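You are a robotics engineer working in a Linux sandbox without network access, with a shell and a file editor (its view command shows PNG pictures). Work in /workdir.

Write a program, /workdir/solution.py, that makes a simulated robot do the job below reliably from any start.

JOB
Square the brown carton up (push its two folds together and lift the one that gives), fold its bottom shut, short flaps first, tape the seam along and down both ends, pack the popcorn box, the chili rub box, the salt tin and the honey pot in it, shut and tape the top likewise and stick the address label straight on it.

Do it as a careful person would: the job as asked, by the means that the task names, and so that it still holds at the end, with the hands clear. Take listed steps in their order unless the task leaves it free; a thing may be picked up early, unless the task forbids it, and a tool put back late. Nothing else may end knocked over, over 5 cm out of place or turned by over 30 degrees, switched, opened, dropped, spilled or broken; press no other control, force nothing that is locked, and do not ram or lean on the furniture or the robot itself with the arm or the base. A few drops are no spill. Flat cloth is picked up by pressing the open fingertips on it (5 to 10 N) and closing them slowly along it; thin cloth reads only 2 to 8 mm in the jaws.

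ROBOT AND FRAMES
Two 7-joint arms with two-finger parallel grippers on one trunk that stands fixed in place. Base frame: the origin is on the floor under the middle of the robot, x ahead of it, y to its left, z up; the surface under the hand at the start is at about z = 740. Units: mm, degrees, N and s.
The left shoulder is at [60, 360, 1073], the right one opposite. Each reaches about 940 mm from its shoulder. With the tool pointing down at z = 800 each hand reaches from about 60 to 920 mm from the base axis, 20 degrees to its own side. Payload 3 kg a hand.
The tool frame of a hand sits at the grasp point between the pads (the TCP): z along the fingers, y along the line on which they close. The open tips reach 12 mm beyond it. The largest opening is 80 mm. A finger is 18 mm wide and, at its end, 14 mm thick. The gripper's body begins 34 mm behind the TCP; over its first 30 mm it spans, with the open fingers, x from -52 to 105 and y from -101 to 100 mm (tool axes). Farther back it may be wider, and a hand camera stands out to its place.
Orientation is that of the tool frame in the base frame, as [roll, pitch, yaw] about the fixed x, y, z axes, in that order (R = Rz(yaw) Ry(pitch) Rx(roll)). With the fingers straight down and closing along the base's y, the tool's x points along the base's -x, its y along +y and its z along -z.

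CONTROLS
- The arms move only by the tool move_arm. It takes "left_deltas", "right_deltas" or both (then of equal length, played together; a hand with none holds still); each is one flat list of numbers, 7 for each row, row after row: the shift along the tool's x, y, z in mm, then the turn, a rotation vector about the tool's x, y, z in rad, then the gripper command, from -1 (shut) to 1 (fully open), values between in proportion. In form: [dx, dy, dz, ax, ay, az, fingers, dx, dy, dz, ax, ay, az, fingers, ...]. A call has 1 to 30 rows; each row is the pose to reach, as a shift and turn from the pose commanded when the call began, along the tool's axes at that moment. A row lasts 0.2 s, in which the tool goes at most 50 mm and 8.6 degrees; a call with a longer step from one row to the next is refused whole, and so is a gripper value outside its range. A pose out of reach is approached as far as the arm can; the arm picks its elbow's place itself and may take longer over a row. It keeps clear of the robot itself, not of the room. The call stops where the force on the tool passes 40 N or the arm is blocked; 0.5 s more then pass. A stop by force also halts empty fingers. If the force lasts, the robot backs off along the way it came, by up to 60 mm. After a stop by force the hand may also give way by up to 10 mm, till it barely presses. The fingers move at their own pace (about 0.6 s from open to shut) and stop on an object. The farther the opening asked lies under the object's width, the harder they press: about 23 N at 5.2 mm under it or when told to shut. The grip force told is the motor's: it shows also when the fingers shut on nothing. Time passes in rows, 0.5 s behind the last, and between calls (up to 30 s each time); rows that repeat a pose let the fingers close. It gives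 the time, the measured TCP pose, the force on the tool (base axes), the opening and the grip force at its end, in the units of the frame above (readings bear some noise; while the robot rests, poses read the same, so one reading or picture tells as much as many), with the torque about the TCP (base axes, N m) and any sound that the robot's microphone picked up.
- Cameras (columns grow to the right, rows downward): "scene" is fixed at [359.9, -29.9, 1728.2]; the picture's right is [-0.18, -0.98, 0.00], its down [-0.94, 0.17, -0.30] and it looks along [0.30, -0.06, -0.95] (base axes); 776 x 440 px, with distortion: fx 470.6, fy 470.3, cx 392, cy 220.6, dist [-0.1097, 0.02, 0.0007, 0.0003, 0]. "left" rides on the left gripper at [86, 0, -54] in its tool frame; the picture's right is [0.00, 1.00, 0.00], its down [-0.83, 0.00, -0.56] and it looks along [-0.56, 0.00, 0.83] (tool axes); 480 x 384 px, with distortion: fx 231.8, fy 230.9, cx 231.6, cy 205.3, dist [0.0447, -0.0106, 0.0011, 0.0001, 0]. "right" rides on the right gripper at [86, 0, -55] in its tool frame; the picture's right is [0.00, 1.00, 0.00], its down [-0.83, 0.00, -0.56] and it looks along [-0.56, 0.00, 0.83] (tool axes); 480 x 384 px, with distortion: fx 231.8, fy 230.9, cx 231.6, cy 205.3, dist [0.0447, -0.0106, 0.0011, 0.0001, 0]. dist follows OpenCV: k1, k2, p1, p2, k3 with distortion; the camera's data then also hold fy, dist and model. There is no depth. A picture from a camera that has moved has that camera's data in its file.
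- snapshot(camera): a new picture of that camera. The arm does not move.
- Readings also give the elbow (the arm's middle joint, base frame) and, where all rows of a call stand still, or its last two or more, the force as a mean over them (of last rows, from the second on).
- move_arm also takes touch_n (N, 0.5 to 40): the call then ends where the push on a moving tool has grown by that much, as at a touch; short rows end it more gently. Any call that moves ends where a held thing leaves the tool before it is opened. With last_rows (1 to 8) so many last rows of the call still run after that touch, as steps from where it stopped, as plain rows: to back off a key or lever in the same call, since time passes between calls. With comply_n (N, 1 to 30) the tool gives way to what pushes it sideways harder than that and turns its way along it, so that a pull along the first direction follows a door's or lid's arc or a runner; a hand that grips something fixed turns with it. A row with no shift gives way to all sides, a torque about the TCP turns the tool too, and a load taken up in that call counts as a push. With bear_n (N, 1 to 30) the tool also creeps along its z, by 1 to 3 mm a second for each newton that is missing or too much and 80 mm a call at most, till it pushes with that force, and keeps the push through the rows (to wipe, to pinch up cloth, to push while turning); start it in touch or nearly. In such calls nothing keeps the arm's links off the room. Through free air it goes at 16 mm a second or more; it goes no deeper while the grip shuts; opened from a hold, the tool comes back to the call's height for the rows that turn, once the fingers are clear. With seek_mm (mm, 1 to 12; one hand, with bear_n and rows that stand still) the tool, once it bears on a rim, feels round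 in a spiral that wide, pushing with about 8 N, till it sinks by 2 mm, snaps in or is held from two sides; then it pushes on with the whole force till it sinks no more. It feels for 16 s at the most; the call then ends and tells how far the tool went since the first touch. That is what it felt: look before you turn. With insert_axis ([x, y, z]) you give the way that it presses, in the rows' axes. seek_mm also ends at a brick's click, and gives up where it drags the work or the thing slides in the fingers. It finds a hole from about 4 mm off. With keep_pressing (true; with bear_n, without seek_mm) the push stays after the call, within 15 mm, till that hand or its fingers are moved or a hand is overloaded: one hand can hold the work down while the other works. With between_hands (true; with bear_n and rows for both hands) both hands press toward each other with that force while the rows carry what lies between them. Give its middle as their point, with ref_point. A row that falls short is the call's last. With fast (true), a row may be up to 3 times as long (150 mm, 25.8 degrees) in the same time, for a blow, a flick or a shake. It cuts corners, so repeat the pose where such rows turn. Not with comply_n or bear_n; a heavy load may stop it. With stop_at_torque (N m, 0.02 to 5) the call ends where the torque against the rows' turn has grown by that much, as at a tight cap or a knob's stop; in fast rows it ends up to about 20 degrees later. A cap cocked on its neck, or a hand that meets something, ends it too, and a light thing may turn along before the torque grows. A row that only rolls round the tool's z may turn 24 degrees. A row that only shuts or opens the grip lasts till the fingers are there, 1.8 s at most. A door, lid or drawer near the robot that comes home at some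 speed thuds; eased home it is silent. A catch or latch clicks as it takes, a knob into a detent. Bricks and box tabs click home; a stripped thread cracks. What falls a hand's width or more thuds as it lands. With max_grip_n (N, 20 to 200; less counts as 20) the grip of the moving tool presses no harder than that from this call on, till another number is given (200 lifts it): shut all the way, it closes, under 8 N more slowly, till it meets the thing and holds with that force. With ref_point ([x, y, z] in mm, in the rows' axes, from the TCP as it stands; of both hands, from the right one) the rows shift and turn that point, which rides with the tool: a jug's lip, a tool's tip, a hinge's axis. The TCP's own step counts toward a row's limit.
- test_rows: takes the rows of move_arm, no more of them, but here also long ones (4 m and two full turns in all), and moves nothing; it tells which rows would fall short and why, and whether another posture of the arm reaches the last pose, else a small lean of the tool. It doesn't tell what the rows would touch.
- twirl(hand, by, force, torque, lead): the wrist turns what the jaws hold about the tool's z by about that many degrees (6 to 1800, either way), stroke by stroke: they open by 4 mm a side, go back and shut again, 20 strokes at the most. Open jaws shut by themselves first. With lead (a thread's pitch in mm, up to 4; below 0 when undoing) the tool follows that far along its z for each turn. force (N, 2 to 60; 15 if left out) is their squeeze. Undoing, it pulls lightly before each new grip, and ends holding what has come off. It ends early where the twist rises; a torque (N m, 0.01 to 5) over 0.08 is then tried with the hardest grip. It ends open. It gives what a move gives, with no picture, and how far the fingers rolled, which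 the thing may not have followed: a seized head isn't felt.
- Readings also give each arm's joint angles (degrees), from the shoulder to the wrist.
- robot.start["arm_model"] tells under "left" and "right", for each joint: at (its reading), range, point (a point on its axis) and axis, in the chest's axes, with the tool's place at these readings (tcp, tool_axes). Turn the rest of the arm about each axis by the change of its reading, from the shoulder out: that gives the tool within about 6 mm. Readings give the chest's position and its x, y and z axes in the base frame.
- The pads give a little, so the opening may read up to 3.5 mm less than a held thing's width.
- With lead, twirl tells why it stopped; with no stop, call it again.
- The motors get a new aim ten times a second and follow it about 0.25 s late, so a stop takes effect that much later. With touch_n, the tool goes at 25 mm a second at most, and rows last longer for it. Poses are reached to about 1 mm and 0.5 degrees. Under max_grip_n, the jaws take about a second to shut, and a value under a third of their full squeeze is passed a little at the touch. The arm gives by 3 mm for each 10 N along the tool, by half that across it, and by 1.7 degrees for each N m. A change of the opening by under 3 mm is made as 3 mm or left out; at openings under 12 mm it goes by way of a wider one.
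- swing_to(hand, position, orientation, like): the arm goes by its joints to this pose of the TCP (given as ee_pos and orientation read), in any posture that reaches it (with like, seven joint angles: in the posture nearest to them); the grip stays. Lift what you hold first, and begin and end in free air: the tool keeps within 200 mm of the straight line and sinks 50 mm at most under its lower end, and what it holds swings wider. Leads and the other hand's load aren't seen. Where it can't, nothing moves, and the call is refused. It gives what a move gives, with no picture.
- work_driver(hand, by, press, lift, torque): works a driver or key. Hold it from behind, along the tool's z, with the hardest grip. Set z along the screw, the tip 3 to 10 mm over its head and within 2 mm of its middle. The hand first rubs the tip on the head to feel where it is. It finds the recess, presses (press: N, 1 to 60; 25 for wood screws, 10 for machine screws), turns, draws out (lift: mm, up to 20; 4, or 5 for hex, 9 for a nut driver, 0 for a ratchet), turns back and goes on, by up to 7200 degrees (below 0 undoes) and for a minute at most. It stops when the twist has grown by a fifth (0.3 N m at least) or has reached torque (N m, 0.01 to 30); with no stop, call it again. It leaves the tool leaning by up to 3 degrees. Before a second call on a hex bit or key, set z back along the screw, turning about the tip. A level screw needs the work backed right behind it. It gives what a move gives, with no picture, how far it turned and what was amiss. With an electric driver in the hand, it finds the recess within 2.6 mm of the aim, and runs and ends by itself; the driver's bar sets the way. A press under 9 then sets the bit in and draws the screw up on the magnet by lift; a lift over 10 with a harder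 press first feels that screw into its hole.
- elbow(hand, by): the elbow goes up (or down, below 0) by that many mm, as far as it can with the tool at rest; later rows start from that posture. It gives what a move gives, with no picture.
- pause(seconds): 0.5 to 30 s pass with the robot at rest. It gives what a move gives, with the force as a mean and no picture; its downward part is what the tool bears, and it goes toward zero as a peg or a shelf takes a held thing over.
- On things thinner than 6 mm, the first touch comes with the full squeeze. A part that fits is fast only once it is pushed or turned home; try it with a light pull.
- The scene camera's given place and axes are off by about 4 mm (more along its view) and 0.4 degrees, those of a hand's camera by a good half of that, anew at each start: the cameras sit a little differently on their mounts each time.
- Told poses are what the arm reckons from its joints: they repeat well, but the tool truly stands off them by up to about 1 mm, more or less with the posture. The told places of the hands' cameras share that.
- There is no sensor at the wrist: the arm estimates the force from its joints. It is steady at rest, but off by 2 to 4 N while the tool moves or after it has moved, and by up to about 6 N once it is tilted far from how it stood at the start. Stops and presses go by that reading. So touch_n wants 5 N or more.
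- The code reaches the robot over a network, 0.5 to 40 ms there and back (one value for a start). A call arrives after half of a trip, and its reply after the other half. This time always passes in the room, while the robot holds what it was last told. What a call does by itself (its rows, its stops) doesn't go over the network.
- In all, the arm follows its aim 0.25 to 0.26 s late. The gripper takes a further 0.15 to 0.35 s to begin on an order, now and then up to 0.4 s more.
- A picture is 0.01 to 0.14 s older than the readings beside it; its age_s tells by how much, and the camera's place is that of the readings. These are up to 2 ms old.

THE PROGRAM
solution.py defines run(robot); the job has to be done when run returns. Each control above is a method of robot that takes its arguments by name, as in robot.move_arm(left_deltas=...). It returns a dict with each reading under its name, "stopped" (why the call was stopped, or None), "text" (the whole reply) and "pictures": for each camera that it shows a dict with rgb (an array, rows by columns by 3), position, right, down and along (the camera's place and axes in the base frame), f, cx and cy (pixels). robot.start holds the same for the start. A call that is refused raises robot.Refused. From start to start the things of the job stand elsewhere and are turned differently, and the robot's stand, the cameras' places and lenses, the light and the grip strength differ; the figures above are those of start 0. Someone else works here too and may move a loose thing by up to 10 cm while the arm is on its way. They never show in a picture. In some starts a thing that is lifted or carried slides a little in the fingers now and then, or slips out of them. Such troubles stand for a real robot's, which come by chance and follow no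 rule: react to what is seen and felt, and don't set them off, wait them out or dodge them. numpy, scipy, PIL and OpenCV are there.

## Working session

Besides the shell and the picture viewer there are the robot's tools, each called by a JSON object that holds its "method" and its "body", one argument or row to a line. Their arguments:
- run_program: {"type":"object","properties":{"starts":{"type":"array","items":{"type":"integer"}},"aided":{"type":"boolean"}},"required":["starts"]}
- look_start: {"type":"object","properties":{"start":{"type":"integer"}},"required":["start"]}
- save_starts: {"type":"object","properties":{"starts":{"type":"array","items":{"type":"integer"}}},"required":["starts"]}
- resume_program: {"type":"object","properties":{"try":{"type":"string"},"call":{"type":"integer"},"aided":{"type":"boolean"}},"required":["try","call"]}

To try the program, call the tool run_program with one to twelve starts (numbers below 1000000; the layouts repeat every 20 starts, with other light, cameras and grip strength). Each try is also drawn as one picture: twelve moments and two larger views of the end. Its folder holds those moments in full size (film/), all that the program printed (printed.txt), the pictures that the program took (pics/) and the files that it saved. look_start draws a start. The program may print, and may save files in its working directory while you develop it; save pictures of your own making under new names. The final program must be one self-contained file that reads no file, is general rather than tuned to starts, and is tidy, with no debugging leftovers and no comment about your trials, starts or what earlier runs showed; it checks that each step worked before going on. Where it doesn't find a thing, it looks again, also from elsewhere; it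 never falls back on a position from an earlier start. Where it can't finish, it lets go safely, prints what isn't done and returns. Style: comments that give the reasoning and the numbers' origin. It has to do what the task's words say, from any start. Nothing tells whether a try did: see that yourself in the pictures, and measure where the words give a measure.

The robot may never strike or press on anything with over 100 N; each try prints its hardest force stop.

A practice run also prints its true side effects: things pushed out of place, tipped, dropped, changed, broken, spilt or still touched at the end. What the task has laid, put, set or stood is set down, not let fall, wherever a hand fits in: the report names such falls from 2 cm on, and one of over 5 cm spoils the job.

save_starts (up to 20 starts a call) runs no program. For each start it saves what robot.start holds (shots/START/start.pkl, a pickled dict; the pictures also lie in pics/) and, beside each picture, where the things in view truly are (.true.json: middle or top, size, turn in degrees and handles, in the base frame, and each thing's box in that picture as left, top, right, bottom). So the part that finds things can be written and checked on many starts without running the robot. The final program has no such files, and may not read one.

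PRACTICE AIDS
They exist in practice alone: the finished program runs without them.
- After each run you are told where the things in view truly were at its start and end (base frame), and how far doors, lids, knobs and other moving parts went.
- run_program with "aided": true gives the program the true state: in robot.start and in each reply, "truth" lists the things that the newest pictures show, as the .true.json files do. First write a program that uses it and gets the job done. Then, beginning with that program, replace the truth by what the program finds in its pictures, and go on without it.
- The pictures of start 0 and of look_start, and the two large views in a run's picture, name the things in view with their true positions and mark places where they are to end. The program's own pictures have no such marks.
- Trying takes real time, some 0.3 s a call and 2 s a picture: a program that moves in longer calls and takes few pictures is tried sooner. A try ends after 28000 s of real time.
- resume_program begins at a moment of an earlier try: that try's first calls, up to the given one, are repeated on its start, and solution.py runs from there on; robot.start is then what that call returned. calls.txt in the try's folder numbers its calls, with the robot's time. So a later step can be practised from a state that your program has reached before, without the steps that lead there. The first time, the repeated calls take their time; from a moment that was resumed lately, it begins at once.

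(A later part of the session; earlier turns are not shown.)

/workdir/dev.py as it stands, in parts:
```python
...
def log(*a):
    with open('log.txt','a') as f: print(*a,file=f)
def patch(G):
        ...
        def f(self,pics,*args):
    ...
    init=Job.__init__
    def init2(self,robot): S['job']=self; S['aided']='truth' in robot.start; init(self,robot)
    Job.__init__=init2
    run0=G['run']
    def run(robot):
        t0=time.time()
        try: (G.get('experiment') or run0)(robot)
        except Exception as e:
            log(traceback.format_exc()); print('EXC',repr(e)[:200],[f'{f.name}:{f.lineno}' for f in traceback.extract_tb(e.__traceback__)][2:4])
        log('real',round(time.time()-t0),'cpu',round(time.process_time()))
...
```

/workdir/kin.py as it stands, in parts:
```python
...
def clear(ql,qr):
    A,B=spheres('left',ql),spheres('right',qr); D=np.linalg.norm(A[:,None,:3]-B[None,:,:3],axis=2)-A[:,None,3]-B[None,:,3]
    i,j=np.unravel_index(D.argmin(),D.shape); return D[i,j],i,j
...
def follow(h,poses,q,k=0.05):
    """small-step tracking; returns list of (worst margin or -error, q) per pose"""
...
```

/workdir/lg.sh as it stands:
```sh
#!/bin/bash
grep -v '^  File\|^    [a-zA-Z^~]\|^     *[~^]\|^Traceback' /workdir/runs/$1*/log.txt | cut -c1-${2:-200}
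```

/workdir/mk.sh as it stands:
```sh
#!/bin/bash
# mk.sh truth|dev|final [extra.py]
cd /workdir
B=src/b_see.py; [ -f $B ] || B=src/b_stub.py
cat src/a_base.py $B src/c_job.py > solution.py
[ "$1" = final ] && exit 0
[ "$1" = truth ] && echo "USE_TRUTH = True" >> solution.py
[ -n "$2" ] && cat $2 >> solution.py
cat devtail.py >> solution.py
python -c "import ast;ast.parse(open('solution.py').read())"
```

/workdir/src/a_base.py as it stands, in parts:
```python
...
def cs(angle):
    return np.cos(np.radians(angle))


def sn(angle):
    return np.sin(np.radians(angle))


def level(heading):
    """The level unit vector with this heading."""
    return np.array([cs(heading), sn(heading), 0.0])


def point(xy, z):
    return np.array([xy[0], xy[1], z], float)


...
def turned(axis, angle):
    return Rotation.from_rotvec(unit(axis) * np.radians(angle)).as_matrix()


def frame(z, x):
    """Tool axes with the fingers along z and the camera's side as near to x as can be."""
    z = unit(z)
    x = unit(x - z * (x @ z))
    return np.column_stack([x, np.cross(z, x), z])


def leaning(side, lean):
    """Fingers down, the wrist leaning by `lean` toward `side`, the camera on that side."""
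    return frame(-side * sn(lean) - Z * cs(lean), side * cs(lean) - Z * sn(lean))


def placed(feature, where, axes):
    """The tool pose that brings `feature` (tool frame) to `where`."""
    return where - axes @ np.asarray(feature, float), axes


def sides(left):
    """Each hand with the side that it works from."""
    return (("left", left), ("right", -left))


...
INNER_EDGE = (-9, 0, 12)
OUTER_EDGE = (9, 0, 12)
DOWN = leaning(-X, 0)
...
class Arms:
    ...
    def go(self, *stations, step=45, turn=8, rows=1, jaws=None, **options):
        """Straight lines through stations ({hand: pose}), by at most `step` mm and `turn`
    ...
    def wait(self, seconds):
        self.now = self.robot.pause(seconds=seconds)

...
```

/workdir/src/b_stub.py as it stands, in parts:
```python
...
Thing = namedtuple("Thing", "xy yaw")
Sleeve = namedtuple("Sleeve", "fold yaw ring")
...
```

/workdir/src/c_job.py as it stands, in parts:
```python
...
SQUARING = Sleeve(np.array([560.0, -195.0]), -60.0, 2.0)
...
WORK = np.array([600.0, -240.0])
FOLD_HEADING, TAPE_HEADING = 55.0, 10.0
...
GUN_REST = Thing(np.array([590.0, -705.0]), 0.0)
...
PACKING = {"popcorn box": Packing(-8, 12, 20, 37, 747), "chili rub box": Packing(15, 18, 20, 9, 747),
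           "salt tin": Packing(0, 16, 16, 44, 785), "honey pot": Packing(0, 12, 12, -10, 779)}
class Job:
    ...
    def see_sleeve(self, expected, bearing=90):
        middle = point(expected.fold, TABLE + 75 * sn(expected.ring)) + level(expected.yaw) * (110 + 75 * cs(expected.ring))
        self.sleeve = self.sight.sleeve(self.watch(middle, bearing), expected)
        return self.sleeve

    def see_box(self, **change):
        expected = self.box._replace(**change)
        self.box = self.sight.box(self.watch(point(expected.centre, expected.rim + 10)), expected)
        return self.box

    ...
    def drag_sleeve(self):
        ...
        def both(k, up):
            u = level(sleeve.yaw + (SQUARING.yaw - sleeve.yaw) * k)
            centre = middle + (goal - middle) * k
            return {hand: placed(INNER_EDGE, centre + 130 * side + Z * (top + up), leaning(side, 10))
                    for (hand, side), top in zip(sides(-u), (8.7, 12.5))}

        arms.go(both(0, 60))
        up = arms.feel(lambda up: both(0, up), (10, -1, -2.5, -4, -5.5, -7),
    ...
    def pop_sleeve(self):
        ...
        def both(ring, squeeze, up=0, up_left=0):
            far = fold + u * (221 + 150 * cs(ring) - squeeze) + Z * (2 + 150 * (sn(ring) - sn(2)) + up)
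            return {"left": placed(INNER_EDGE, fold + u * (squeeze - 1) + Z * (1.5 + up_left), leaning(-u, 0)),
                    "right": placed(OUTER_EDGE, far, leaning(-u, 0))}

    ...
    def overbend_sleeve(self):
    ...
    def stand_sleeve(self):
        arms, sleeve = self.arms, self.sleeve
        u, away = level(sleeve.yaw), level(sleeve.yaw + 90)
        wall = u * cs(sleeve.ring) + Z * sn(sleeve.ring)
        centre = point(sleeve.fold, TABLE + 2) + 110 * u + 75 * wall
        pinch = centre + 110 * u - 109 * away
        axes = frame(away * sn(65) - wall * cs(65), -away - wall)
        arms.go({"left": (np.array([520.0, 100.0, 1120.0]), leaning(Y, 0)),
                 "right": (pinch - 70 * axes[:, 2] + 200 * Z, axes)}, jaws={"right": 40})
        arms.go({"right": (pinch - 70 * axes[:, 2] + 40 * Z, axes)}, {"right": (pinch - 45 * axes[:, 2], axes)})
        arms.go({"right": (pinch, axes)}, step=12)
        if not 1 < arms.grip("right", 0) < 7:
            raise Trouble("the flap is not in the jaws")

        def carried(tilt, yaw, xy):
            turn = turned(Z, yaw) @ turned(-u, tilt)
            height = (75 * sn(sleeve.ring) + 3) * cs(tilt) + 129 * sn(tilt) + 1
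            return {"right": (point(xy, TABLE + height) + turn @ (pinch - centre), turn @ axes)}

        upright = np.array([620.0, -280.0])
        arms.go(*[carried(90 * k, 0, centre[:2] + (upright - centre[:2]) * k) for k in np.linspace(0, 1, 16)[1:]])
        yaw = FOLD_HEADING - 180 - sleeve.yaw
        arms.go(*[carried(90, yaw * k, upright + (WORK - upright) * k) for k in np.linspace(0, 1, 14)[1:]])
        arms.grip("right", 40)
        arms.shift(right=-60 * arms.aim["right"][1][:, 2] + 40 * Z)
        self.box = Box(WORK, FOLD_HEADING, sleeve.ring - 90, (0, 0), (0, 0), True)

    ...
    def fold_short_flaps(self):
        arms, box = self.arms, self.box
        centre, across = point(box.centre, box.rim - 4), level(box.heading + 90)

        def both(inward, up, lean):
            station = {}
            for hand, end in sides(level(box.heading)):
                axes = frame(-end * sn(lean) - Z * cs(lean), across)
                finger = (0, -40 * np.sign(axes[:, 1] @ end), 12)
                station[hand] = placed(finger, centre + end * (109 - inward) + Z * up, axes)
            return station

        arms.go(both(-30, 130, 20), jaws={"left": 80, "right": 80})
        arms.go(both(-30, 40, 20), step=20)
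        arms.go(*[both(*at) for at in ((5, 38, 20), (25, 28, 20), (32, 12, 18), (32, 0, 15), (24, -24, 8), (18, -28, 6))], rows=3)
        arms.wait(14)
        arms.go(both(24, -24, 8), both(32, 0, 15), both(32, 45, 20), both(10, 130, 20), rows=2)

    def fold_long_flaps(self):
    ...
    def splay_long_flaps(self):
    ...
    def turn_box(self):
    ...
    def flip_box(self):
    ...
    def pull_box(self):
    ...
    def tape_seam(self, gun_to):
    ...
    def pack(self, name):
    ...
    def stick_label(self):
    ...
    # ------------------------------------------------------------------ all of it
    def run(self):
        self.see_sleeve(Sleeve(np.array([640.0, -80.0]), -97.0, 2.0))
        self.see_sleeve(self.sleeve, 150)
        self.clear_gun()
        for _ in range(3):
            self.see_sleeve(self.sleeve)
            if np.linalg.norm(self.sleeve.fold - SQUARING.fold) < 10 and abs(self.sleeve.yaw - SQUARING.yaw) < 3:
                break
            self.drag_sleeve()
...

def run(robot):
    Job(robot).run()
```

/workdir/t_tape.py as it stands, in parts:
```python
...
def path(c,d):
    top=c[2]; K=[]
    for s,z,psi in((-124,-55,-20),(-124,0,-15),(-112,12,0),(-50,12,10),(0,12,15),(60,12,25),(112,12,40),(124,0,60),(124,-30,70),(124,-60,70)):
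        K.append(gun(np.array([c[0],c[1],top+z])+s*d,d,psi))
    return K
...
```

{"method": "run_program", "body": {
  "starts": [0,5],
  "aided": true
}}

```text
start 0: the program ran to its end; ended at 153 s after 77 calls; force stops 1, the hardest at 45 N; side effects: parcel back bottom is still touched; parcel front bottom is still touched; picture: runs/057_start0/film.png
truly, at the start (base frame, mm): brown carton middle [613.0, -196.0, 742.0], turned -108.0 degrees; popcorn box middle [704.0, 40.0, 771.0], turned -89.0 degrees; brown carton inside top [568.0, -181.0, 818.0], turned -108.0 degrees; chili rub box middle [703.0, 146.0, 768.0], turned -89.0 degrees; salt tin middle [800.0, 45.0, 772.0], turned -89.0 degrees; honey pot middle [799.0, 145.0, 775.0], turned -89.0 degrees; address label middle [541.0, 80.0, 815.0], turned -101.0 degrees; brown carton back wall middle [568.0, -339.0, 751.0], turned to 178.0 degrees (shut 90.0, open 0.0); brown carton back bottom flap middle [481.0, -311.0, 751.0], turned to 0.0 degrees (shut 90.0, open 0.0); brown carton back top flap middle [655.0, -366.0, 751.0], turned to 0.0 degrees (shut 90.0, open 0.0); label feeder middle [566.0, 75.0, 777.0], turned -101.0 degrees; gift board middle [752.0, 94.0, 746.0], turned -89.0 degrees; brown carton front bottom flap middle [526.0, -168.0, 742.0], turned to 0.0 degrees (shut 90.0, open 0.0); brown carton left wall middle [624.0, -162.0, 748.0], turned to 2.0 degrees (shut 90.0, open 0.0); brown carton front top flap middle [700.0, -223.0, 742.0], turned to 0.0 degrees (shut 90.0, open 0.0); brown carton left bottom flap middle [541.0, -136.0, 748.0], turned to 0.0 degrees (shut 90.0, open 0.0)
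truly, at the end (base frame, mm): brown carton middle [520.0, -195.0, 869.0], turned -116.0 degrees; popcorn box middle [704.0, 40.0, 771.0], turned -89.0 degrees; brown carton inside top [589.0, -229.0, 916.0], turned -116.0 degrees; chili rub box middle [703.0, 146.0, 768.0], turned -89.0 degrees; salt tin middle [800.0, 45.0, 772.0], turned -89.0 degrees; honey pot middle [799.0, 145.0, 775.0], turned -89.0 degrees; address label middle [541.0, 80.0, 815.0], turned -101.0 degrees; brown carton front bottom flap middle [531.0, -200.0, 958.0], turned to 17.8 degrees (shut 90.0, open 0.0); brown carton back bottom flap middle [649.0, -257.0, 959.0], turned to 17.1 degrees (shut 90.0, open 0.0); brown carton back wall middle [659.0, -262.0, 869.0], turned to 90.0 degrees (shut 90.0, open 0.0); brown carton right bottom flap middle [557.0, -295.0, 918.0], turned to 90.6 degrees (shut 90.0, open 0.0); brown carton left bottom flap middle [622.0, -162.0, 924.0], turned to 80.6 degrees (shut 90.0, open 0.0); brown carton left wall middle [638.0, -128.0, 869.0], turned to 90.0 degrees (shut 90.0, open 0.0); brown carton front top flap middle [520.0, -195.0, 778.0], turned to -0.1 degrees (shut 90.0, open 0.0); brown carton back top flap middle [658.0, -262.0, 778.0], turned to 1.6 degrees (shut 90.0, open 0.0); brown carton right top flap middle [541.0, -329.0, 782.0], turned to -0.0 degrees (shut 90.0, open 0.0)
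truly, parts that move: brown carton back wall turns from 90 (shut) to 0 (open) degrees: 178 at the start, 45 to 178 on the way, 90 at the end; brown carton back bottom flap turns from 90 (shut) to 0 (open) degrees: 0 at the start, 0 to 17.1 on the way, 17.1 at the end; brown carton back top flap turns from 90 (shut) to 0 (open) degrees: 0 at the start, 0 to 1.7 on the way, 1.6 at the end; brown carton front bottom flap turns from 90 (shut) to 0 (open) degrees: 0 at the start, 0 to 17.8 on the way, 17.8 at the end; brown carton left wall turns from 90 (shut) to 0 (open) degrees: 2 at the start, 2 to 135 on the way, 90 at the end; brown carton front top flap turns from 90 (shut) to 0 (open) degrees: 0 at the start, -0.2 to 1 on the way, -0.1 at the end; brown carton left bottom flap turns from 90 (shut) to 0 (open) degrees: 0 at the start, 0 to 133.1 on the way, 80.6 at the end; brown carton left top flap turns from 90 (shut) to 0 (open) degrees: 0 at the start, 0 to 0 on the way, 0 at the end
EXC Trouble('the move was stopped: stopped in row 20 (right hand): the force on the tool passed its limit at 45 N (the readings are from after the stop); the commanded pose is now the measured one') ['run:602', 'close_and_tape:620']

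start 5: the program ran to its end; ended at 29 s after 23 calls; force stops 0; side effects: none; picture: runs/057_start5/film.png
truly, at the start (base frame, mm): brown carton middle [680.0, -177.0, 742.0], turned -126.0 degrees; popcorn box middle [701.0, 49.0, 771.0], turned -104.0 degrees; brown carton inside top [642.0, -150.0, 818.0], turned -126.0 degrees; chili rub box middle [727.0, 152.0, 768.0], turned -104.0 degrees; salt tin middle [795.0, 28.0, 772.0], turned -104.0 degrees; honey pot middle [819.0, 125.0, 775.0], turned -104.0 degrees; address label middle [513.0, 32.0, 815.0], turned -76.0 degrees; label feeder middle [538.0, 38.0, 777.0], turned -76.0 degrees; brown carton back bottom flap middle [518.0, -245.0, 751.0], turned to 0.0 degrees (shut 90.0, open 0.0); brown carton right bottom flap middle [501.0, -275.0, 744.0], turned to -0.0 degrees (shut 90.0, open 0.0); brown carton back wall middle [592.0, -298.0, 751.0], turned to 178.0 degrees (shut 90.0, open 0.0); brown carton right wall middle [571.0, -327.0, 744.0], turned to 2.0 degrees (shut 90.0, open 0.0); brown carton right top flap middle [642.0, -378.0, 744.0], turned to -0.0 degrees (shut 90.0, open 0.0); brown carton back top flap middle [666.0, -352.0, 751.0], turned to 0.0 degrees (shut 90.0, open 0.0); gift board middle [760.0, 89.0, 746.0], turned -104.0 degrees; brown carton left bottom flap middle [630.0, -97.0, 748.0], turned to 0.0 degrees (shut 90.0, open 0.0)
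truly, at the end (base frame, mm): brown carton middle [680.0, -177.0, 742.0], turned -126.0 degrees; popcorn box middle [701.0, 49.0, 771.0], turned -104.0 degrees; brown carton inside top [642.0, -150.0, 818.0], turned -126.0 degrees; chili rub box middle [727.0, 152.0, 768.0], turned -104.0 degrees; salt tin middle [795.0, 28.0, 772.0], turned -104.0 degrees; honey pot middle [819.0, 125.0, 775.0], turned -104.0 degrees; address label middle [513.0, 32.0, 815.0], turned -76.0 degrees; brown carton right wall middle [571.0, -327.0, 744.0], turned to 2.0 degrees (shut 90.0, open 0.0); brown carton back wall middle [592.0, -298.0, 751.0], turned to 178.0 degrees (shut 90.0, open 0.0); brown carton left wall middle [701.0, -149.0, 748.0], turned to 2.0 degrees (shut 90.0, open 0.0); brown carton right top flap middle [642.0, -378.0, 744.0], turned to -0.0 degrees (shut 90.0, open 0.0); brown carton right bottom flap middle [501.0, -275.0, 744.0], turned to -0.0 degrees (shut 90.0, open 0.0); brown carton left bottom flap middle [630.0, -97.0, 748.0], turned to 0.0 degrees (shut 90.0, open 0.0); brown carton back top flap middle [666.0, -352.0, 751.0], turned to 0.0 degrees (shut 90.0, open 0.0); brown carton back bottom flap middle [518.0, -245.0, 751.0], turned to 0.0 degrees (shut 90.0, open 0.0); brown carton left top flap middle [772.0, -201.0, 748.0], turned to 0.0 degrees (shut 90.0, open 0.0)
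truly, parts that move: brown carton back bottom flap turns from 90 (shut) to 0 (open) degrees: 0 at the start, 0 to 0 on the way, 0 at the end; brown carton right bottom flap turns from 90 (shut) to 0 (open) degrees: -0 at the start, -0 to -0 on the way, -0 at the end; brown carton back wall turns from 90 (shut) to 0 (open) degrees: 178 at the start, 178 to 178 on the way, 178 at the end; brown carton right wall turns from 90 (shut) to 0 (open) degrees: 2 at the start, 2 to 2 on the way, 2 at the end; brown carton right top flap turns from 90 (shut) to 0 (open) degrees: -0 at the start, -0 to -0 on the way, -0 at the end; brown carton back top flap turns from 90 (shut) to 0 (open) degrees: 0 at the start, 0 to 0 on the way, 0 at the end; brown carton left bottom flap turns from 90 (shut) to 0 (open) degrees: 0 at the start, 0 to 0 on the way, 0 at the end; brown carton front bottom flap turns from 90 (shut) to 0 (open) degrees: 0 at the start, 0 to 0 on the way, 0 at the end
EXC Trouble('the move was stopped: out of reach') ['run:594', 'drag_sleeve:265']
```

```bash
cd /workdir; ./lg.sh 057
```

```text
/workdir/runs/057_start0/log.txt:[3] d0 sleeve  ((647,-91.4),-108,2) 
/workdir/runs/057_start0/log.txt:      q (20,35,25,79,-6,60,-47) (-2,5,-6,118,15,59,-106) aimerr ['(0.1,0,-0.2)', '(0.4,0.2,0.2)']
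/workdir/runs/057_start0/log.txt:[7] d1 sleeve  ((646.3,-91.2),-107.5,2) 
/workdir/runs/057_start0/log.txt:      q (42,23,14,97,-14,50,33) (-1,26,2,87,6,78,-151) aimerr ['(-0.3,0,1.4)', '(-0.2,0.7,0.1)']
/workdir/runs/057_start0/log.txt:[9] d2 gun  ((619.7,-596.4),2) 
/workdir/runs/057_start0/log.txt:[11] d3 gun  ((619.7,-596.4),2) 
/workdir/runs/057_start0/log.txt:[21] d4 sleeve  ((647,-91.4),-108,2) 
/workdir/runs/057_start0/log.txt:      q (21,31,26,86,-5,58,-45) (-5,1,-3,124,14,58,-106) aimerr ['(0.1,0.6,-0.2)', '(0.3,0.6,0.1)']
/workdir/runs/057_start0/log.txt:   feel drag_sleeve -1 (8.9)
/workdir/runs/057_start0/log.txt:[29] d5 sleeve  ((556,-194.7),-60,2) 
/workdir/runs/057_start0/log.txt:      q (30,42,20,67,-5,64,-44) (-12,6,-0,116,13,61,-110) aimerr ['(-0.2,0.3,-0.1)', '(-0.2,0.1,0)']
/workdir/runs/057_start0/log.txt:   feel pop_sleeve 12 (7.7,11.7,16.1,22.7,27.1)
/workdir/runs/057_start0/log.txt:[42] d6 sleeve  ((554,-195.7),-60,14.9) 
/workdir/runs/057_start0/log.txt:      q (30,42,20,64,-5,67,-44) (-12,5,-1,115,13,63,-109) aimerr ['(-0.8,0.6,-0.6)', '(-0.9,0.2,0.3)']
/workdir/runs/057_start0/log.txt:[55] d7 sleeve  ((555,-198.7),-60,82) 
/workdir/runs/057_start0/log.txt:      q (30,40,19,60,-3,73,-45) (-8,2,-4,111,13,70,-106) aimerr ['(-0.1,1,-0)', '(0.2,0.6,-0.3)']
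/workdir/runs/057_start0/log.txt:[66] d8 box  ((585,-231.3),65,-17.4,(0,-0.5),(0.1,0),True) 
/workdir/runs/057_start0/log.txt:      q (25,29,20,60,-0,85,-48) (17,-4,-22,101,10,84,-96) aimerr ['(-0.1,0.8,-0.5)', '(-0.2,0.3,0.3)']
/workdir/runs/057_start0/log.txt:[74] d9 box  ((587,-227.6),64,0,(80.4,90.7),(0.1,0),True) 
/workdir/runs/057_start0/log.txt:      q (25,23,18,68,2,82,-48) (20,-7,-23,104,9,83,-95) aimerr ['(-0.7,-0.1,0)', '(-0,0.7,-0.2)']
/workdir/runs/057_start0/log.txt:   [77] fold_long_flaps:383 STOP stopped in row 20 (right hand): the force on the tool passed its limit at 45 N (the readings are from after the stop); the commanded p
/workdir/runs/057_start0/log.txt:            *[on_face(*at) for at in ((10, 55), (28, 47), (42, 35), (50, 24), (52, 17), (52, 9))], rows=3)
/workdir/runs/057_start0/log.txt:               for first in range(0, total, 30))
/workdir/runs/057_start0/log.txt:<run_path>.Trouble: the move was stopped: stopped in row 20 (right hand): the force on the tool passed its limit at 45 N (the readings are from after the stop); the co
/workdir/runs/057_start0/log.txt:
/workdir/runs/057_start0/log.txt:real 352 cpu 2
/workdir/runs/057_start5/log.txt:[4] d0 sleeve  ((745,-87.9),-126.1,2) 
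/workdir/runs/057_start5/log.txt:      q (24,34,20,80,-2,60,-48) (2,5,-9,118,15,59,-106) aimerr ['(-0.1,0.6,-0.2)', '(0.2,0.2,0.1)']
/workdir/runs/057_start5/log.txt:[8] d1 sleeve  ((745,-87.9),-126.1,2) 
/workdir/runs/057_start5/log.txt:      q (42,23,9,96,-10,50,25) (2,36,0,70,6,84,-148) aimerr ['(-0.2,-0.2,0)', '(-0.4,0.1,0.9)']
/workdir/runs/057_start5/log.txt:[10] d2 gun  ((616,-575),0) 
/workdir/runs/057_start5/log.txt:[12] d3 gun  ((616,-575),0) 
/workdir/runs/057_start5/log.txt:[22] d4 sleeve  ((744.7,-88),-126,2) 
/workdir/runs/057_start5/log.txt:      q (21,34,20,80,-2,60,-51) (-1,8,-3,115,14,59,-102) aimerr ['(-0.1,-0.1,0.1)', '(-0.5,0.3,0.2)']
/workdir/runs/057_start5/log.txt:   [23] drag_sleeve:265 STOP None ['left hand out of reach, approached as far as the arm can: row 6 (row 6: the arm is stretched; short by 23.0 mm and 4.0 degrees)']
/workdir/runs/057_start5/log.txt:               for first in range(0, total, 30))
/workdir/runs/057_start5/log.txt:<run_path>.Trouble: the move was stopped: out of reach
/workdir/runs/057_start5/log.txt:
/workdir/runs/057_start5/log.txt:real 74 cpu 1
```

```bash
cd /workdir; sed -i 's/grep -v/grep -hv/' lg.sh; sed -i "s/\^    \[a-zA-Z^~\]/^    [a-zA-Z^~]\\\\|^       /" lg.sh; sed -n '52,57p' runs/057_start0/calls.txt; python - <<'E'
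s=open('src/c_job.py').read()
s=s.replace('''            return {hand: placed(INNER_EDGE, centre + 130 * side + Z * (top + up), leaning(side, 10))
                    for (hand, side), top in zip(sides(-u), (8.7, 12.5))}

        arms.go(both(0, 60))''','''            near = np.cross(u, Z)
            return {"left": placed(INNER_EDGE, centre - 135 * u + 35 * near + Z * (8.7 + up), leaning(level(135), 12)),
                    "right": placed(INNER_EDGE, centre + 135 * u + Z * (12.5 + up), leaning(level(-110), 5))}

        arms.go(both(0, 60), jaws={"left": 0, "right": 0})''')
s=s.replace('''        yaw = FOLD_HEADING - 180 - sleeve.yaw
        arms.go(*[carried(90, yaw * k, upright + (WORK - upright) * k) for k in np.linspace(0, 1, 14)[1:]])
''','''        start, upright_axes = arms.aim["right"]
        yaw = FOLD_HEADING - 180 - sleeve.yaw

        def towed(k, skew):
            at = point(upright + (WORK - upright) * k, start[2]) + 111.5 * level(sleeve.yaw + yaw * k)
            return {"right": (at, turned(Z, yaw * k + skew - (sleeve.ring - 90)) @ upright_axes)}

        arms.go(*[towed(k, sleeve.ring - 90 - (sleeve.ring - 73) * min(1, 4 * k)) for k in np.linspace(0, 1, 13)[1:]])
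        arms.go(towed(1, 3), turn=4)
        arms.wait(2)
''').replace("sleeve.ring - 90, (0, 0), (0, 0), True)","-5.0, (0, 0), (0, 0), True)")
s=s.replace("(24, -24, 8), (18, -28, 6))], rows=3)","(26, -26, 8), (20, -35, 6))], rows=3)").replace("arms.go(both(24, -24, 8), both(32, 0, 15)","arms.go(both(26, -26, 8), both(32, 0, 15)").replace("arms.wait(14)","arms.wait(12)")
a=s.index('    def run(self):'); b=s.index('def run(robot)')
s=s[:a]+'''    def survey(self):
        self.see_sleeve(Sleeve(np.array([640.0, -80.0]), -97.0, 2.0))
        self.see_sleeve(self.sleeve, 150)

    def place_sleeve(self):
        for _ in range(3):
            self.see_sleeve(self.sleeve)
            if np.linalg.norm(self.sleeve.fold - SQUARING.fold) < 10 and abs(self.sleeve.yaw - SQUARING.yaw) < 3:
                break
            self.drag_sleeve()
            self.sleeve = SQUARING

    def square_up(self):
        self.pop_sleeve()
        self.see_sleeve(self.sleeve._replace(ring=16))
        self.overbend_sleeve()
        self.see_sleeve(self.sleeve._replace(ring=80))

    def stand_up(self):
        self.stand_sleeve()
        self.see_box()

    def shut_short_flaps(self):
        for _ in range(3):
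            self.fold_short_flaps()
            if min(self.see_box(skew=0, short_flaps=(90, 90)).short_flaps) > 85:
                break

    def shut_long_flaps(self):
        self.fold_long_flaps()
        self.see_box(long_flaps=(42, 42))
        self.turn_box()
        self.see_box(centre=WORK, heading=TAPE_HEADING)

    def tape(self):
        self.tape_seam(GUN_REST if self.box.bottom_up else self.gun_home)
        self.see_box(long_flaps=(90, 90))

    def turn_over(self):
        self.flip_box()
        self.see_box()

    def open_wide(self):
        self.pull_box()
        self.see_box(centre=WORK, heading=FOLD_HEADING)
        self.splay_long_flaps()
        self.see_box(long_flaps=(-70, -70))

    def pack_all(self):
        self.arms.go({"right": (np.array([600.0, -560.0, 1050.0]), leaning(-Y, 0))})
        for name in PACKING:
            self.pack(name)
        self.see_box()

    def label(self):
        self.stick_label()
        self.see_box()

    def steps(self):
        return [self.survey, self.clear_gun, self.place_sleeve, self.square_up, self.stand_up, self.shut_short_flaps,
                self.shut_long_flaps, self.tape, self.turn_over, self.open_wide, self.pack_all, self.shut_short_flaps,
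                self.shut_long_flaps, self.tape, self.label]

    def run(self):
        for step in self.steps():
            step()


'''+s[b:]
open('src/c_job.py','w').write(s)
d=open('dev.py').read()
d=d.replace("""    def init2(self,robot): S['job']=self; S['aided']='truth' in robot.start; init(self,robot)""","""    def init2(self,robot):
        S['job']=self; S['aided']='truth' in robot.start; S['calls']=G.get('CALL0',0)
        if 'left_ee_pos' not in robot.start: robot.start=robot.pause(seconds=0.5); S['calls']+=1
        init(self,robot)""")
d=d.replace("log(traceback.format_exc());","log('EXC',repr(e),[f'{f.name}:{f.lineno}' for f in traceback.extract_tb(e.__traceback__)][2:]);")
open('dev.py','w').write(d)
E
cat > x1.py <<'E'
SHOOT=('free','cut','label over','label near','packed','popcorn box','chili rub box','salt tin','honey pot')
CALL0=55
def experiment(robot):
    j=Job(robot); j.sleeve=Sleeve(np.array([555,-198.7]),-60,82); j.gun_home=Thing(np.array([619.7,-596.4]),2)
    for s in j.steps()[4:]: s()
E
./mk.sh truth x1.py; (sleep 100; top -b -n 1 | head -12 > /tmp/top.txt) > /dev/null 2>&1 &
```

```text
52 88.8 s move_arm
53 91.2 s move_arm
54 91.3 s snapshot
55 91.3 s snapshot
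56 94.2 s move_arm
57 96.0 s move_arm
```

{"method": "resume_program", "body": {
  "try": "057_start0",
  "call": 55,
  "aided": true
}}

```text
start 0: the program ran to its end; ended at 213 s after 54 calls; force stops 1, the hardest at 119 N; side effects: parcel back bottom is still touched; parcel front bottom is still touched; parcel gun is still touched; picture: runs/058_start0/film.png
truly, at the start (base frame, mm): brown carton middle [613.0, -196.0, 742.0], turned -108.0 degrees; popcorn box middle [704.0, 40.0, 771.0], turned -89.0 degrees; brown carton inside top [568.0, -181.0, 818.0], turned -108.0 degrees; chili rub box middle [703.0, 146.0, 768.0], turned -89.0 degrees; salt tin middle [800.0, 45.0, 772.0], turned -89.0 degrees; honey pot middle [799.0, 145.0, 775.0], turned -89.0 degrees; address label middle [541.0, 80.0, 815.0], turned -101.0 degrees; brown carton back wall middle [568.0, -339.0, 751.0], turned to 178.0 degrees (shut 90.0, open 0.0); brown carton back bottom flap middle [481.0, -311.0, 751.0], turned to 0.0 degrees (shut 90.0, open 0.0); brown carton back top flap middle [655.0, -366.0, 751.0], turned to 0.0 degrees (shut 90.0, open 0.0); label feeder middle [566.0, 75.0, 777.0], turned -101.0 degrees; gift board middle [752.0, 94.0, 746.0], turned -89.0 degrees; brown carton front bottom flap middle [526.0, -168.0, 742.0], turned to 0.0 degrees (shut 90.0, open 0.0); brown carton left wall middle [624.0, -162.0, 748.0], turned to 2.0 degrees (shut 90.0, open 0.0); brown carton front top flap middle [700.0, -223.0, 742.0], turned to 0.0 degrees (shut 90.0, open 0.0); brown carton left bottom flap middle [541.0, -136.0, 748.0], turned to 0.0 degrees (shut 90.0, open 0.0)
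truly, at the end (base frame, mm): brown carton middle [548.0, -166.0, 869.0], turned -169.0 degrees; popcorn box middle [704.0, 40.0, 771.0], turned -89.0 degrees; brown carton inside top [562.0, -242.0, 916.0], turned -169.0 degrees; chili rub box middle [703.0, 146.0, 768.0], turned -89.0 degrees; salt tin middle [800.0, 45.0, 772.0], turned -89.0 degrees; honey pot middle [799.0, 145.0, 775.0], turned -89.0 degrees; address label middle [541.0, 80.0, 815.0], turned -101.0 degrees; brown carton right bottom flap middle [489.0, -256.0, 918.0], turned to 89.6 degrees (shut 90.0, open 0.0); red tape gun middle [770.0, -204.0, 1104.0], turned 148.0 degrees; brown carton back bottom flap middle [567.0, -280.0, 923.0], turned to 88.5 degrees (shut 90.0, open 0.0); brown carton front bottom flap middle [555.0, -204.0, 923.0], turned to 87.8 degrees (shut 90.0, open 0.0); brown carton back wall middle [574.0, -318.0, 869.0], turned to 91.1 degrees (shut 90.0, open 0.0); brown carton left bottom flap middle [634.0, -228.0, 918.0], turned to 89.6 degrees (shut 90.0, open 0.0); brown carton front top flap middle [549.0, -168.0, 778.0], turned to 3.1 degrees (shut 90.0, open 0.0); brown carton left wall middle [671.0, -222.0, 869.0], turned to 88.9 degrees (shut 90.0, open 0.0); brown carton left top flap middle [671.0, -222.0, 781.0], turned to 0.0 degrees (shut 90.0, open 0.0)
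truly, parts that move: brown carton back wall turns from 90 (shut) to 0 (open) degrees: 178 at the start, 45 to 178 on the way, 91.1 at the end; brown carton back bottom flap turns from 90 (shut) to 0 (open) degrees: 0 at the start, 0 to 90.3 on the way, 88.5 at the end; brown carton back top flap turns from 90 (shut) to 0 (open) degrees: 0 at the start, -0.5 to 1.5 on the way, -0.5 at the end; brown carton front bottom flap turns from 90 (shut) to 0 (open) degrees: 0 at the start, 0 to 90.3 on the way, 87.8 at the end; brown carton left wall turns from 90 (shut) to 0 (open) degrees: 2 at the start, 2 to 135 on the way, 88.9 at the end; brown carton front top flap turns from 90 (shut) to 0 (open) degrees: 0 at the start, 0 to 3.1 on the way, 3.1 at the end; brown carton left bottom flap turns from 90 (shut) to 0 (open) degrees: 0 at the start, 0 to 147.6 on the way, 89.6 at the end; brown carton left top flap turns from 90 (shut) to 0 (open) degrees: 0 at the start, 0 to 0 on the way, 0 at the end
EXC Trouble('the move was stopped: stopped in row 1 (left hand): the force on the tool passed its limit at 119 N (the readings are from after the stop) (hand on the other arm); the commanded pose is now t ['tape:630', 'tape_seam:500']
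```

```bash
cd /workdir; cat /tmp/top.txt; ./lg.sh 059
```

```text
top - 12:17:05 up  4:18,  0 users,  load average: 0.00, 0.00, 0.00
Tasks: 83 total, 1 running, 82 sleep, 0 d-sleep, 0 stopped, 0 zombie
%Cpu(s):  0.0 us,  0.0 sy,  0.0 ni, 97.6 id,  0.0 wa,  0.0 hi,  0.0 si,  2.4 st 
MiB Mem :   3984.7 total,   3620.2 free,    336.0 used,    248.0 buff/cache     
MiB Swap:      0.0 total,      0.0 free,      0.0 used.   3648.8 avail Mem 

  PID USER      PR  NI    VIRT    RES    SHR S  %CPU  %MEM     TIME+ COMMAND
    1 root      10 -10   64952  13072  10128 S   0.0   0.3   0:38.81 process_a+
    2 root      20   0       0      0      0 S   0.0   0.0   0:00.00 kthreadd
    3 root      20   0       0      0      0 S   0.0   0.0   0:00.00 pool_work+
    4 root       0 -20       0      0      0 I   0.0   0.0   0:00.00 kworker/R+
    5 root       0 -20       0      0      0 I   0.0   0.0   0:00.00 kworker/R+grep: /workdir/runs/059*/log.txt: No such file or directory
```

```bash
cd /workdir; ./lg.sh 058 330; sed -n 496,502p solution.py
```

```text
[68] d0 box  ((576.2,-227.5),69,-11.1,(0,-0.6),(0.1,0),True) 
      q (25,28,20,61,-0,84,-48) (16,-3,-21,100,11,84,-96) aimerr ['(-0.3,-0.7,-0.5)', '(-0.6,0,-0.1)']
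[76] d1 box  ((575,-230.1),68,-0.3,(89.1,85.5),(0.1,0),True) 
      q (24,21,19,72,2,81,-49) (20,-8,-23,106,9,83,-94) aimerr ['(-0.5,-0.2,-0.4)', '(-0,-0.6,0.1)']
[84] d2 box  ((574.8,-229.6),68,-0.7,(89.1,87.7),(52.1,52.7),True) 
      q (32,20,9,72,6,81,-50) (9,-8,-13,106,11,83,-95) aimerr ['(0.1,-0,1.3)', '(-0.4,0.1,0)']
[91] d3 box  ((560.3,-245.8),10,-0.8,(88.9,87.6),(52,52.3),True) 
      q (8,34,50,61,-18,86,-40) (6,-3,-11,100,11,84,-97) aimerr ['(-0.2,-1,1.4)', '(0.1,0.2,-0.1)']
[94] d4 gun  ((590,-706),0) 
[96] d5 gun  ((590,-706),0) 
   feel tape_seam None (2.4,3.8,5.1,6,9.2,12.1)
   CLEAR 3 L26 R38 row 0/1 tape_seam:500
   [109] tape_seam:500 STOP stopped in row 1 (left hand): the force on the tool passed its limit at 119 N (the readings are from after the stop) (hand on the other arm); the commanded pose is now the measured one []
EXC Trouble('the move was stopped: stopped in row 1 (left hand): the force on the tool passed its limit at 119 N (the readings are from after the stop) (hand on the other arm); the commanded pose is now the measured one') ['tape:630', 'tape_seam:500', 'go:111', '<genexpr>:111', 'play2:85', 'play:130']
real 237 cpu 1
        arms.go(hold_both(85, 60), step=20)
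        arms.feel(lambda up: hold_both(85, up), (12, -2, -4, -6, -8, -10, -12), weight, 14)
        carry = {"right": (np.array([520.0, -560.0, 1100.0]), DOWN)}
        hang = {"right": (np.array([520.0, -450.0, 1150.0]), gun(0, 0, 0)["right"][1])}
        arms.go(carry, hang, gun(-100, 130, -10), gun(-145, 40, -10))
        arms.go(gun(-135, -55, -10), step=15)
        self.mark("free")
```

View /workdir/runs/058_start0/film.png

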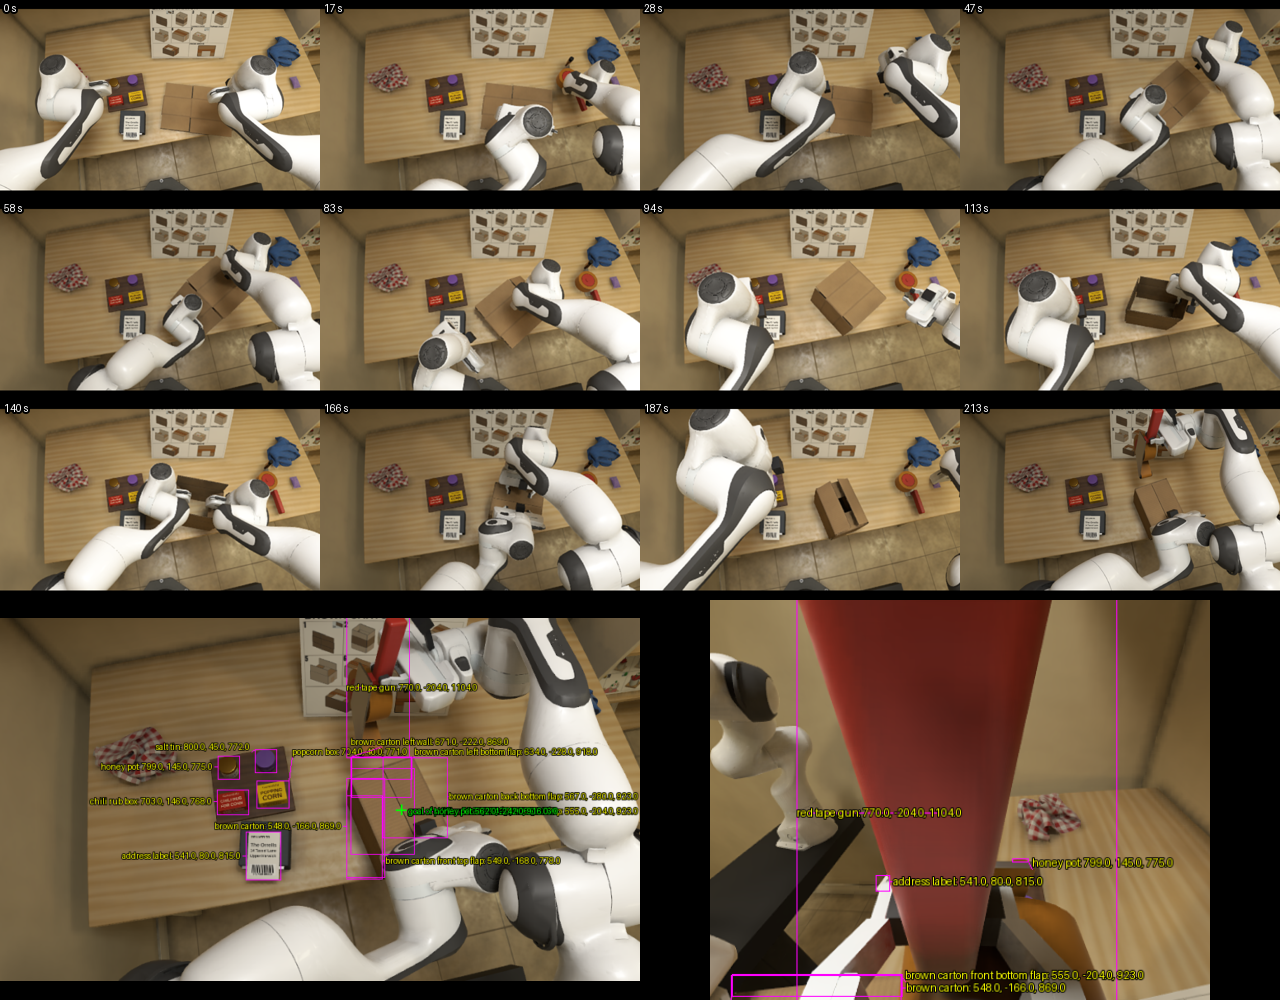

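```bash
cd /workdir; grep -h "qL" runs/052_start14/printed.txt runs/038_start14/printed.txt runs/040_start14/printed.txt | cut -c1-120; cat > t_tp.py <<'E'
import sys,pickle; sys.path.insert(0,'src')
from a_base import *
import kin
ROLLER=(-180.5,-32.5,0)
def poses(c,h,rim):
    top,run,left=point(c,rim+2),-level(h),level(h+90)
    hb=lambda a,u,lean=20: placed(OUTER_EDGE,top+run*a+Z*u,frame(-Z*cs(lean)-run*sn(lean),run))
    hs=lambda u,o=0: placed(OUTER_EDGE,top+left*(60+o)+run*o+Z*u,leaning(left,30))
    g=lambda a,u,t: placed(ROLLER,top+run*a+Z*u,frame(left,Z*cs(t)+run*sn(t)))
    return hb,hs,g
if __name__=='__main__':
  d=pickle.load(open('runs/058_start0/d005_gun.pkl','rb'))['pics'][0]; print(d['q'])
  for c in((560,-246),(600,-240),(625,-230)):
    hb,hs,g=poses(c,10,922.5)
    ql=kin.follow('left',[hb(85,130),hb(85,-8)],d['q']['left'])[-1][1]
    P=[(np.array([590,-705,1000.]),DOWN),(np.array([520,-560,1100.]),DOWN),(np.array([520,-450,1150.]),g(0,0,0)[1]),g(-100,130,-10),g(-145,40,-10),g(-135,-55,-10),g(-104,8,0),g(20,8,0)]
    print(c,ql.round())
    for w,q in kin.follow('right',P,d['q']['right']): print('  ',round(w),q.round(),np.round(kin.clear(ql,q)))
E
python t_tp.py
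```

```text
('qL', [39, 53, 24, 74, -47, 54, 90], 'qR', [-22, 76, 42, 48, 46, 90, 78])
('qL', [1, 62, 51, 91, -44, 27, -19], 'qR', [-88, 15, 63, 156, 52, 90, -40])
('qL', [1, 62, 51, 90, -44, 26, -19], 'qR', [-82, 9, 59, 152, 58, 96, -6])
('qL', [27, 36, 14, 93, 28, 36, -74], 'qR', [-24, 16, 21, 115, 83, 89, 50])
('qL', [27, 37, 13, 93, 28, 35, -74], 'qR', [-25, -3, 16, 166, 82, 94, -56])
('qL', [27, 36, 13, 93, 28, 35, -74], 'qR', [-25, -18, 17, 163, 85, 99, 4])
{'left': array([-17.5,  17.4,  56.1,  84.4,  -4.9,  78.3, -52.7]), 'right': array([-10.5,  32.1, -24.2, 108. ,  18.4,  44.2, -44.8])}
(560, -246) [ 40.  44.  27.  80. -45.  60.  92.]
   66 [ -7.  21. -29. 105.  11.  58. -40.] [152.  26.  33.]
   49 [  3. -10. -25. 125.  -5.  65. -20.] [150.   1.  12.]
   46 [ -7.  18. -32. 107.  65. 133.  43.] [134.  25.  14.]
   39 [  6.  31. -19.  79.  92. 112.  80.] [58. 26. 40.]
   40 [  4.  45. -17.  69.  94. 111.  76.] [ 9. 26. 38.]
   46 [  5.  50. -17.  73.  92. 110.  67.] [-9. 26. 35.]
   55 [  7.  33. -19.  91.  88. 111.  56.] [34. 26. 40.]
   56 [  9.  14. -23. 118.  79. 110.  46.] [16. 24.  0.]
(600, -240) [ 39.  47.  25.  75. -43.  60.  88.]
   66 [ -7.  21. -29. 105.  11.  58. -40.] [178.  26.  41.]
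   49 [  3. -10. -25. 125.  -5.  65. -20.] [148.  26.  12.]
   46 [ -7.  18. -32. 107.  65. 133.  43.] [129.  26.  14.]
   34 [  4.  40. -17.  65.  96. 111.  85.] [41. 26. 40.]
   35 [  2.  57. -15.  49.  97. 109.  84.] [ 3. 26. 38.]
   38 [  2.  60. -15.  56.  95. 109.  74.] [-2. 26. 38.]
   47 [  5.  40. -17.  80.  91. 111.  60.] [24. 26. 40.]
   62 [  9.  20. -21. 110.  82. 111.  49.] [16. 24.  0.]
(625, -230) [ 38.  48.  24.  73. -43.  60.  85.]
   66 [ -7.  21. -29. 105.  11.  58. -40.] [196.  26.  41.]
   49 [  3. -10. -25. 125.  -5.  65. -20.] [150.  26.  12.]
   46 [ -7.  18. -32. 107.  65. 133.  43.] [136.  26.  14.]
   29 [  3.  47. -16.  54.  98. 110.  90.] [34. 26. 40.]
   -4 [ -1.  71. -14.  25. 102. 106.  95.] [26. 25. 39.]
   19 [  1.  70. -15.  38.  99. 108.  82.] [14.  1. 42.]
   40 [  6.  45. -18.  72.  94. 111.  63.] [21. 26. 40.]
   60 [ 10.  24. -22. 105.  84. 111.  51.] [16. 24.  0.]
```

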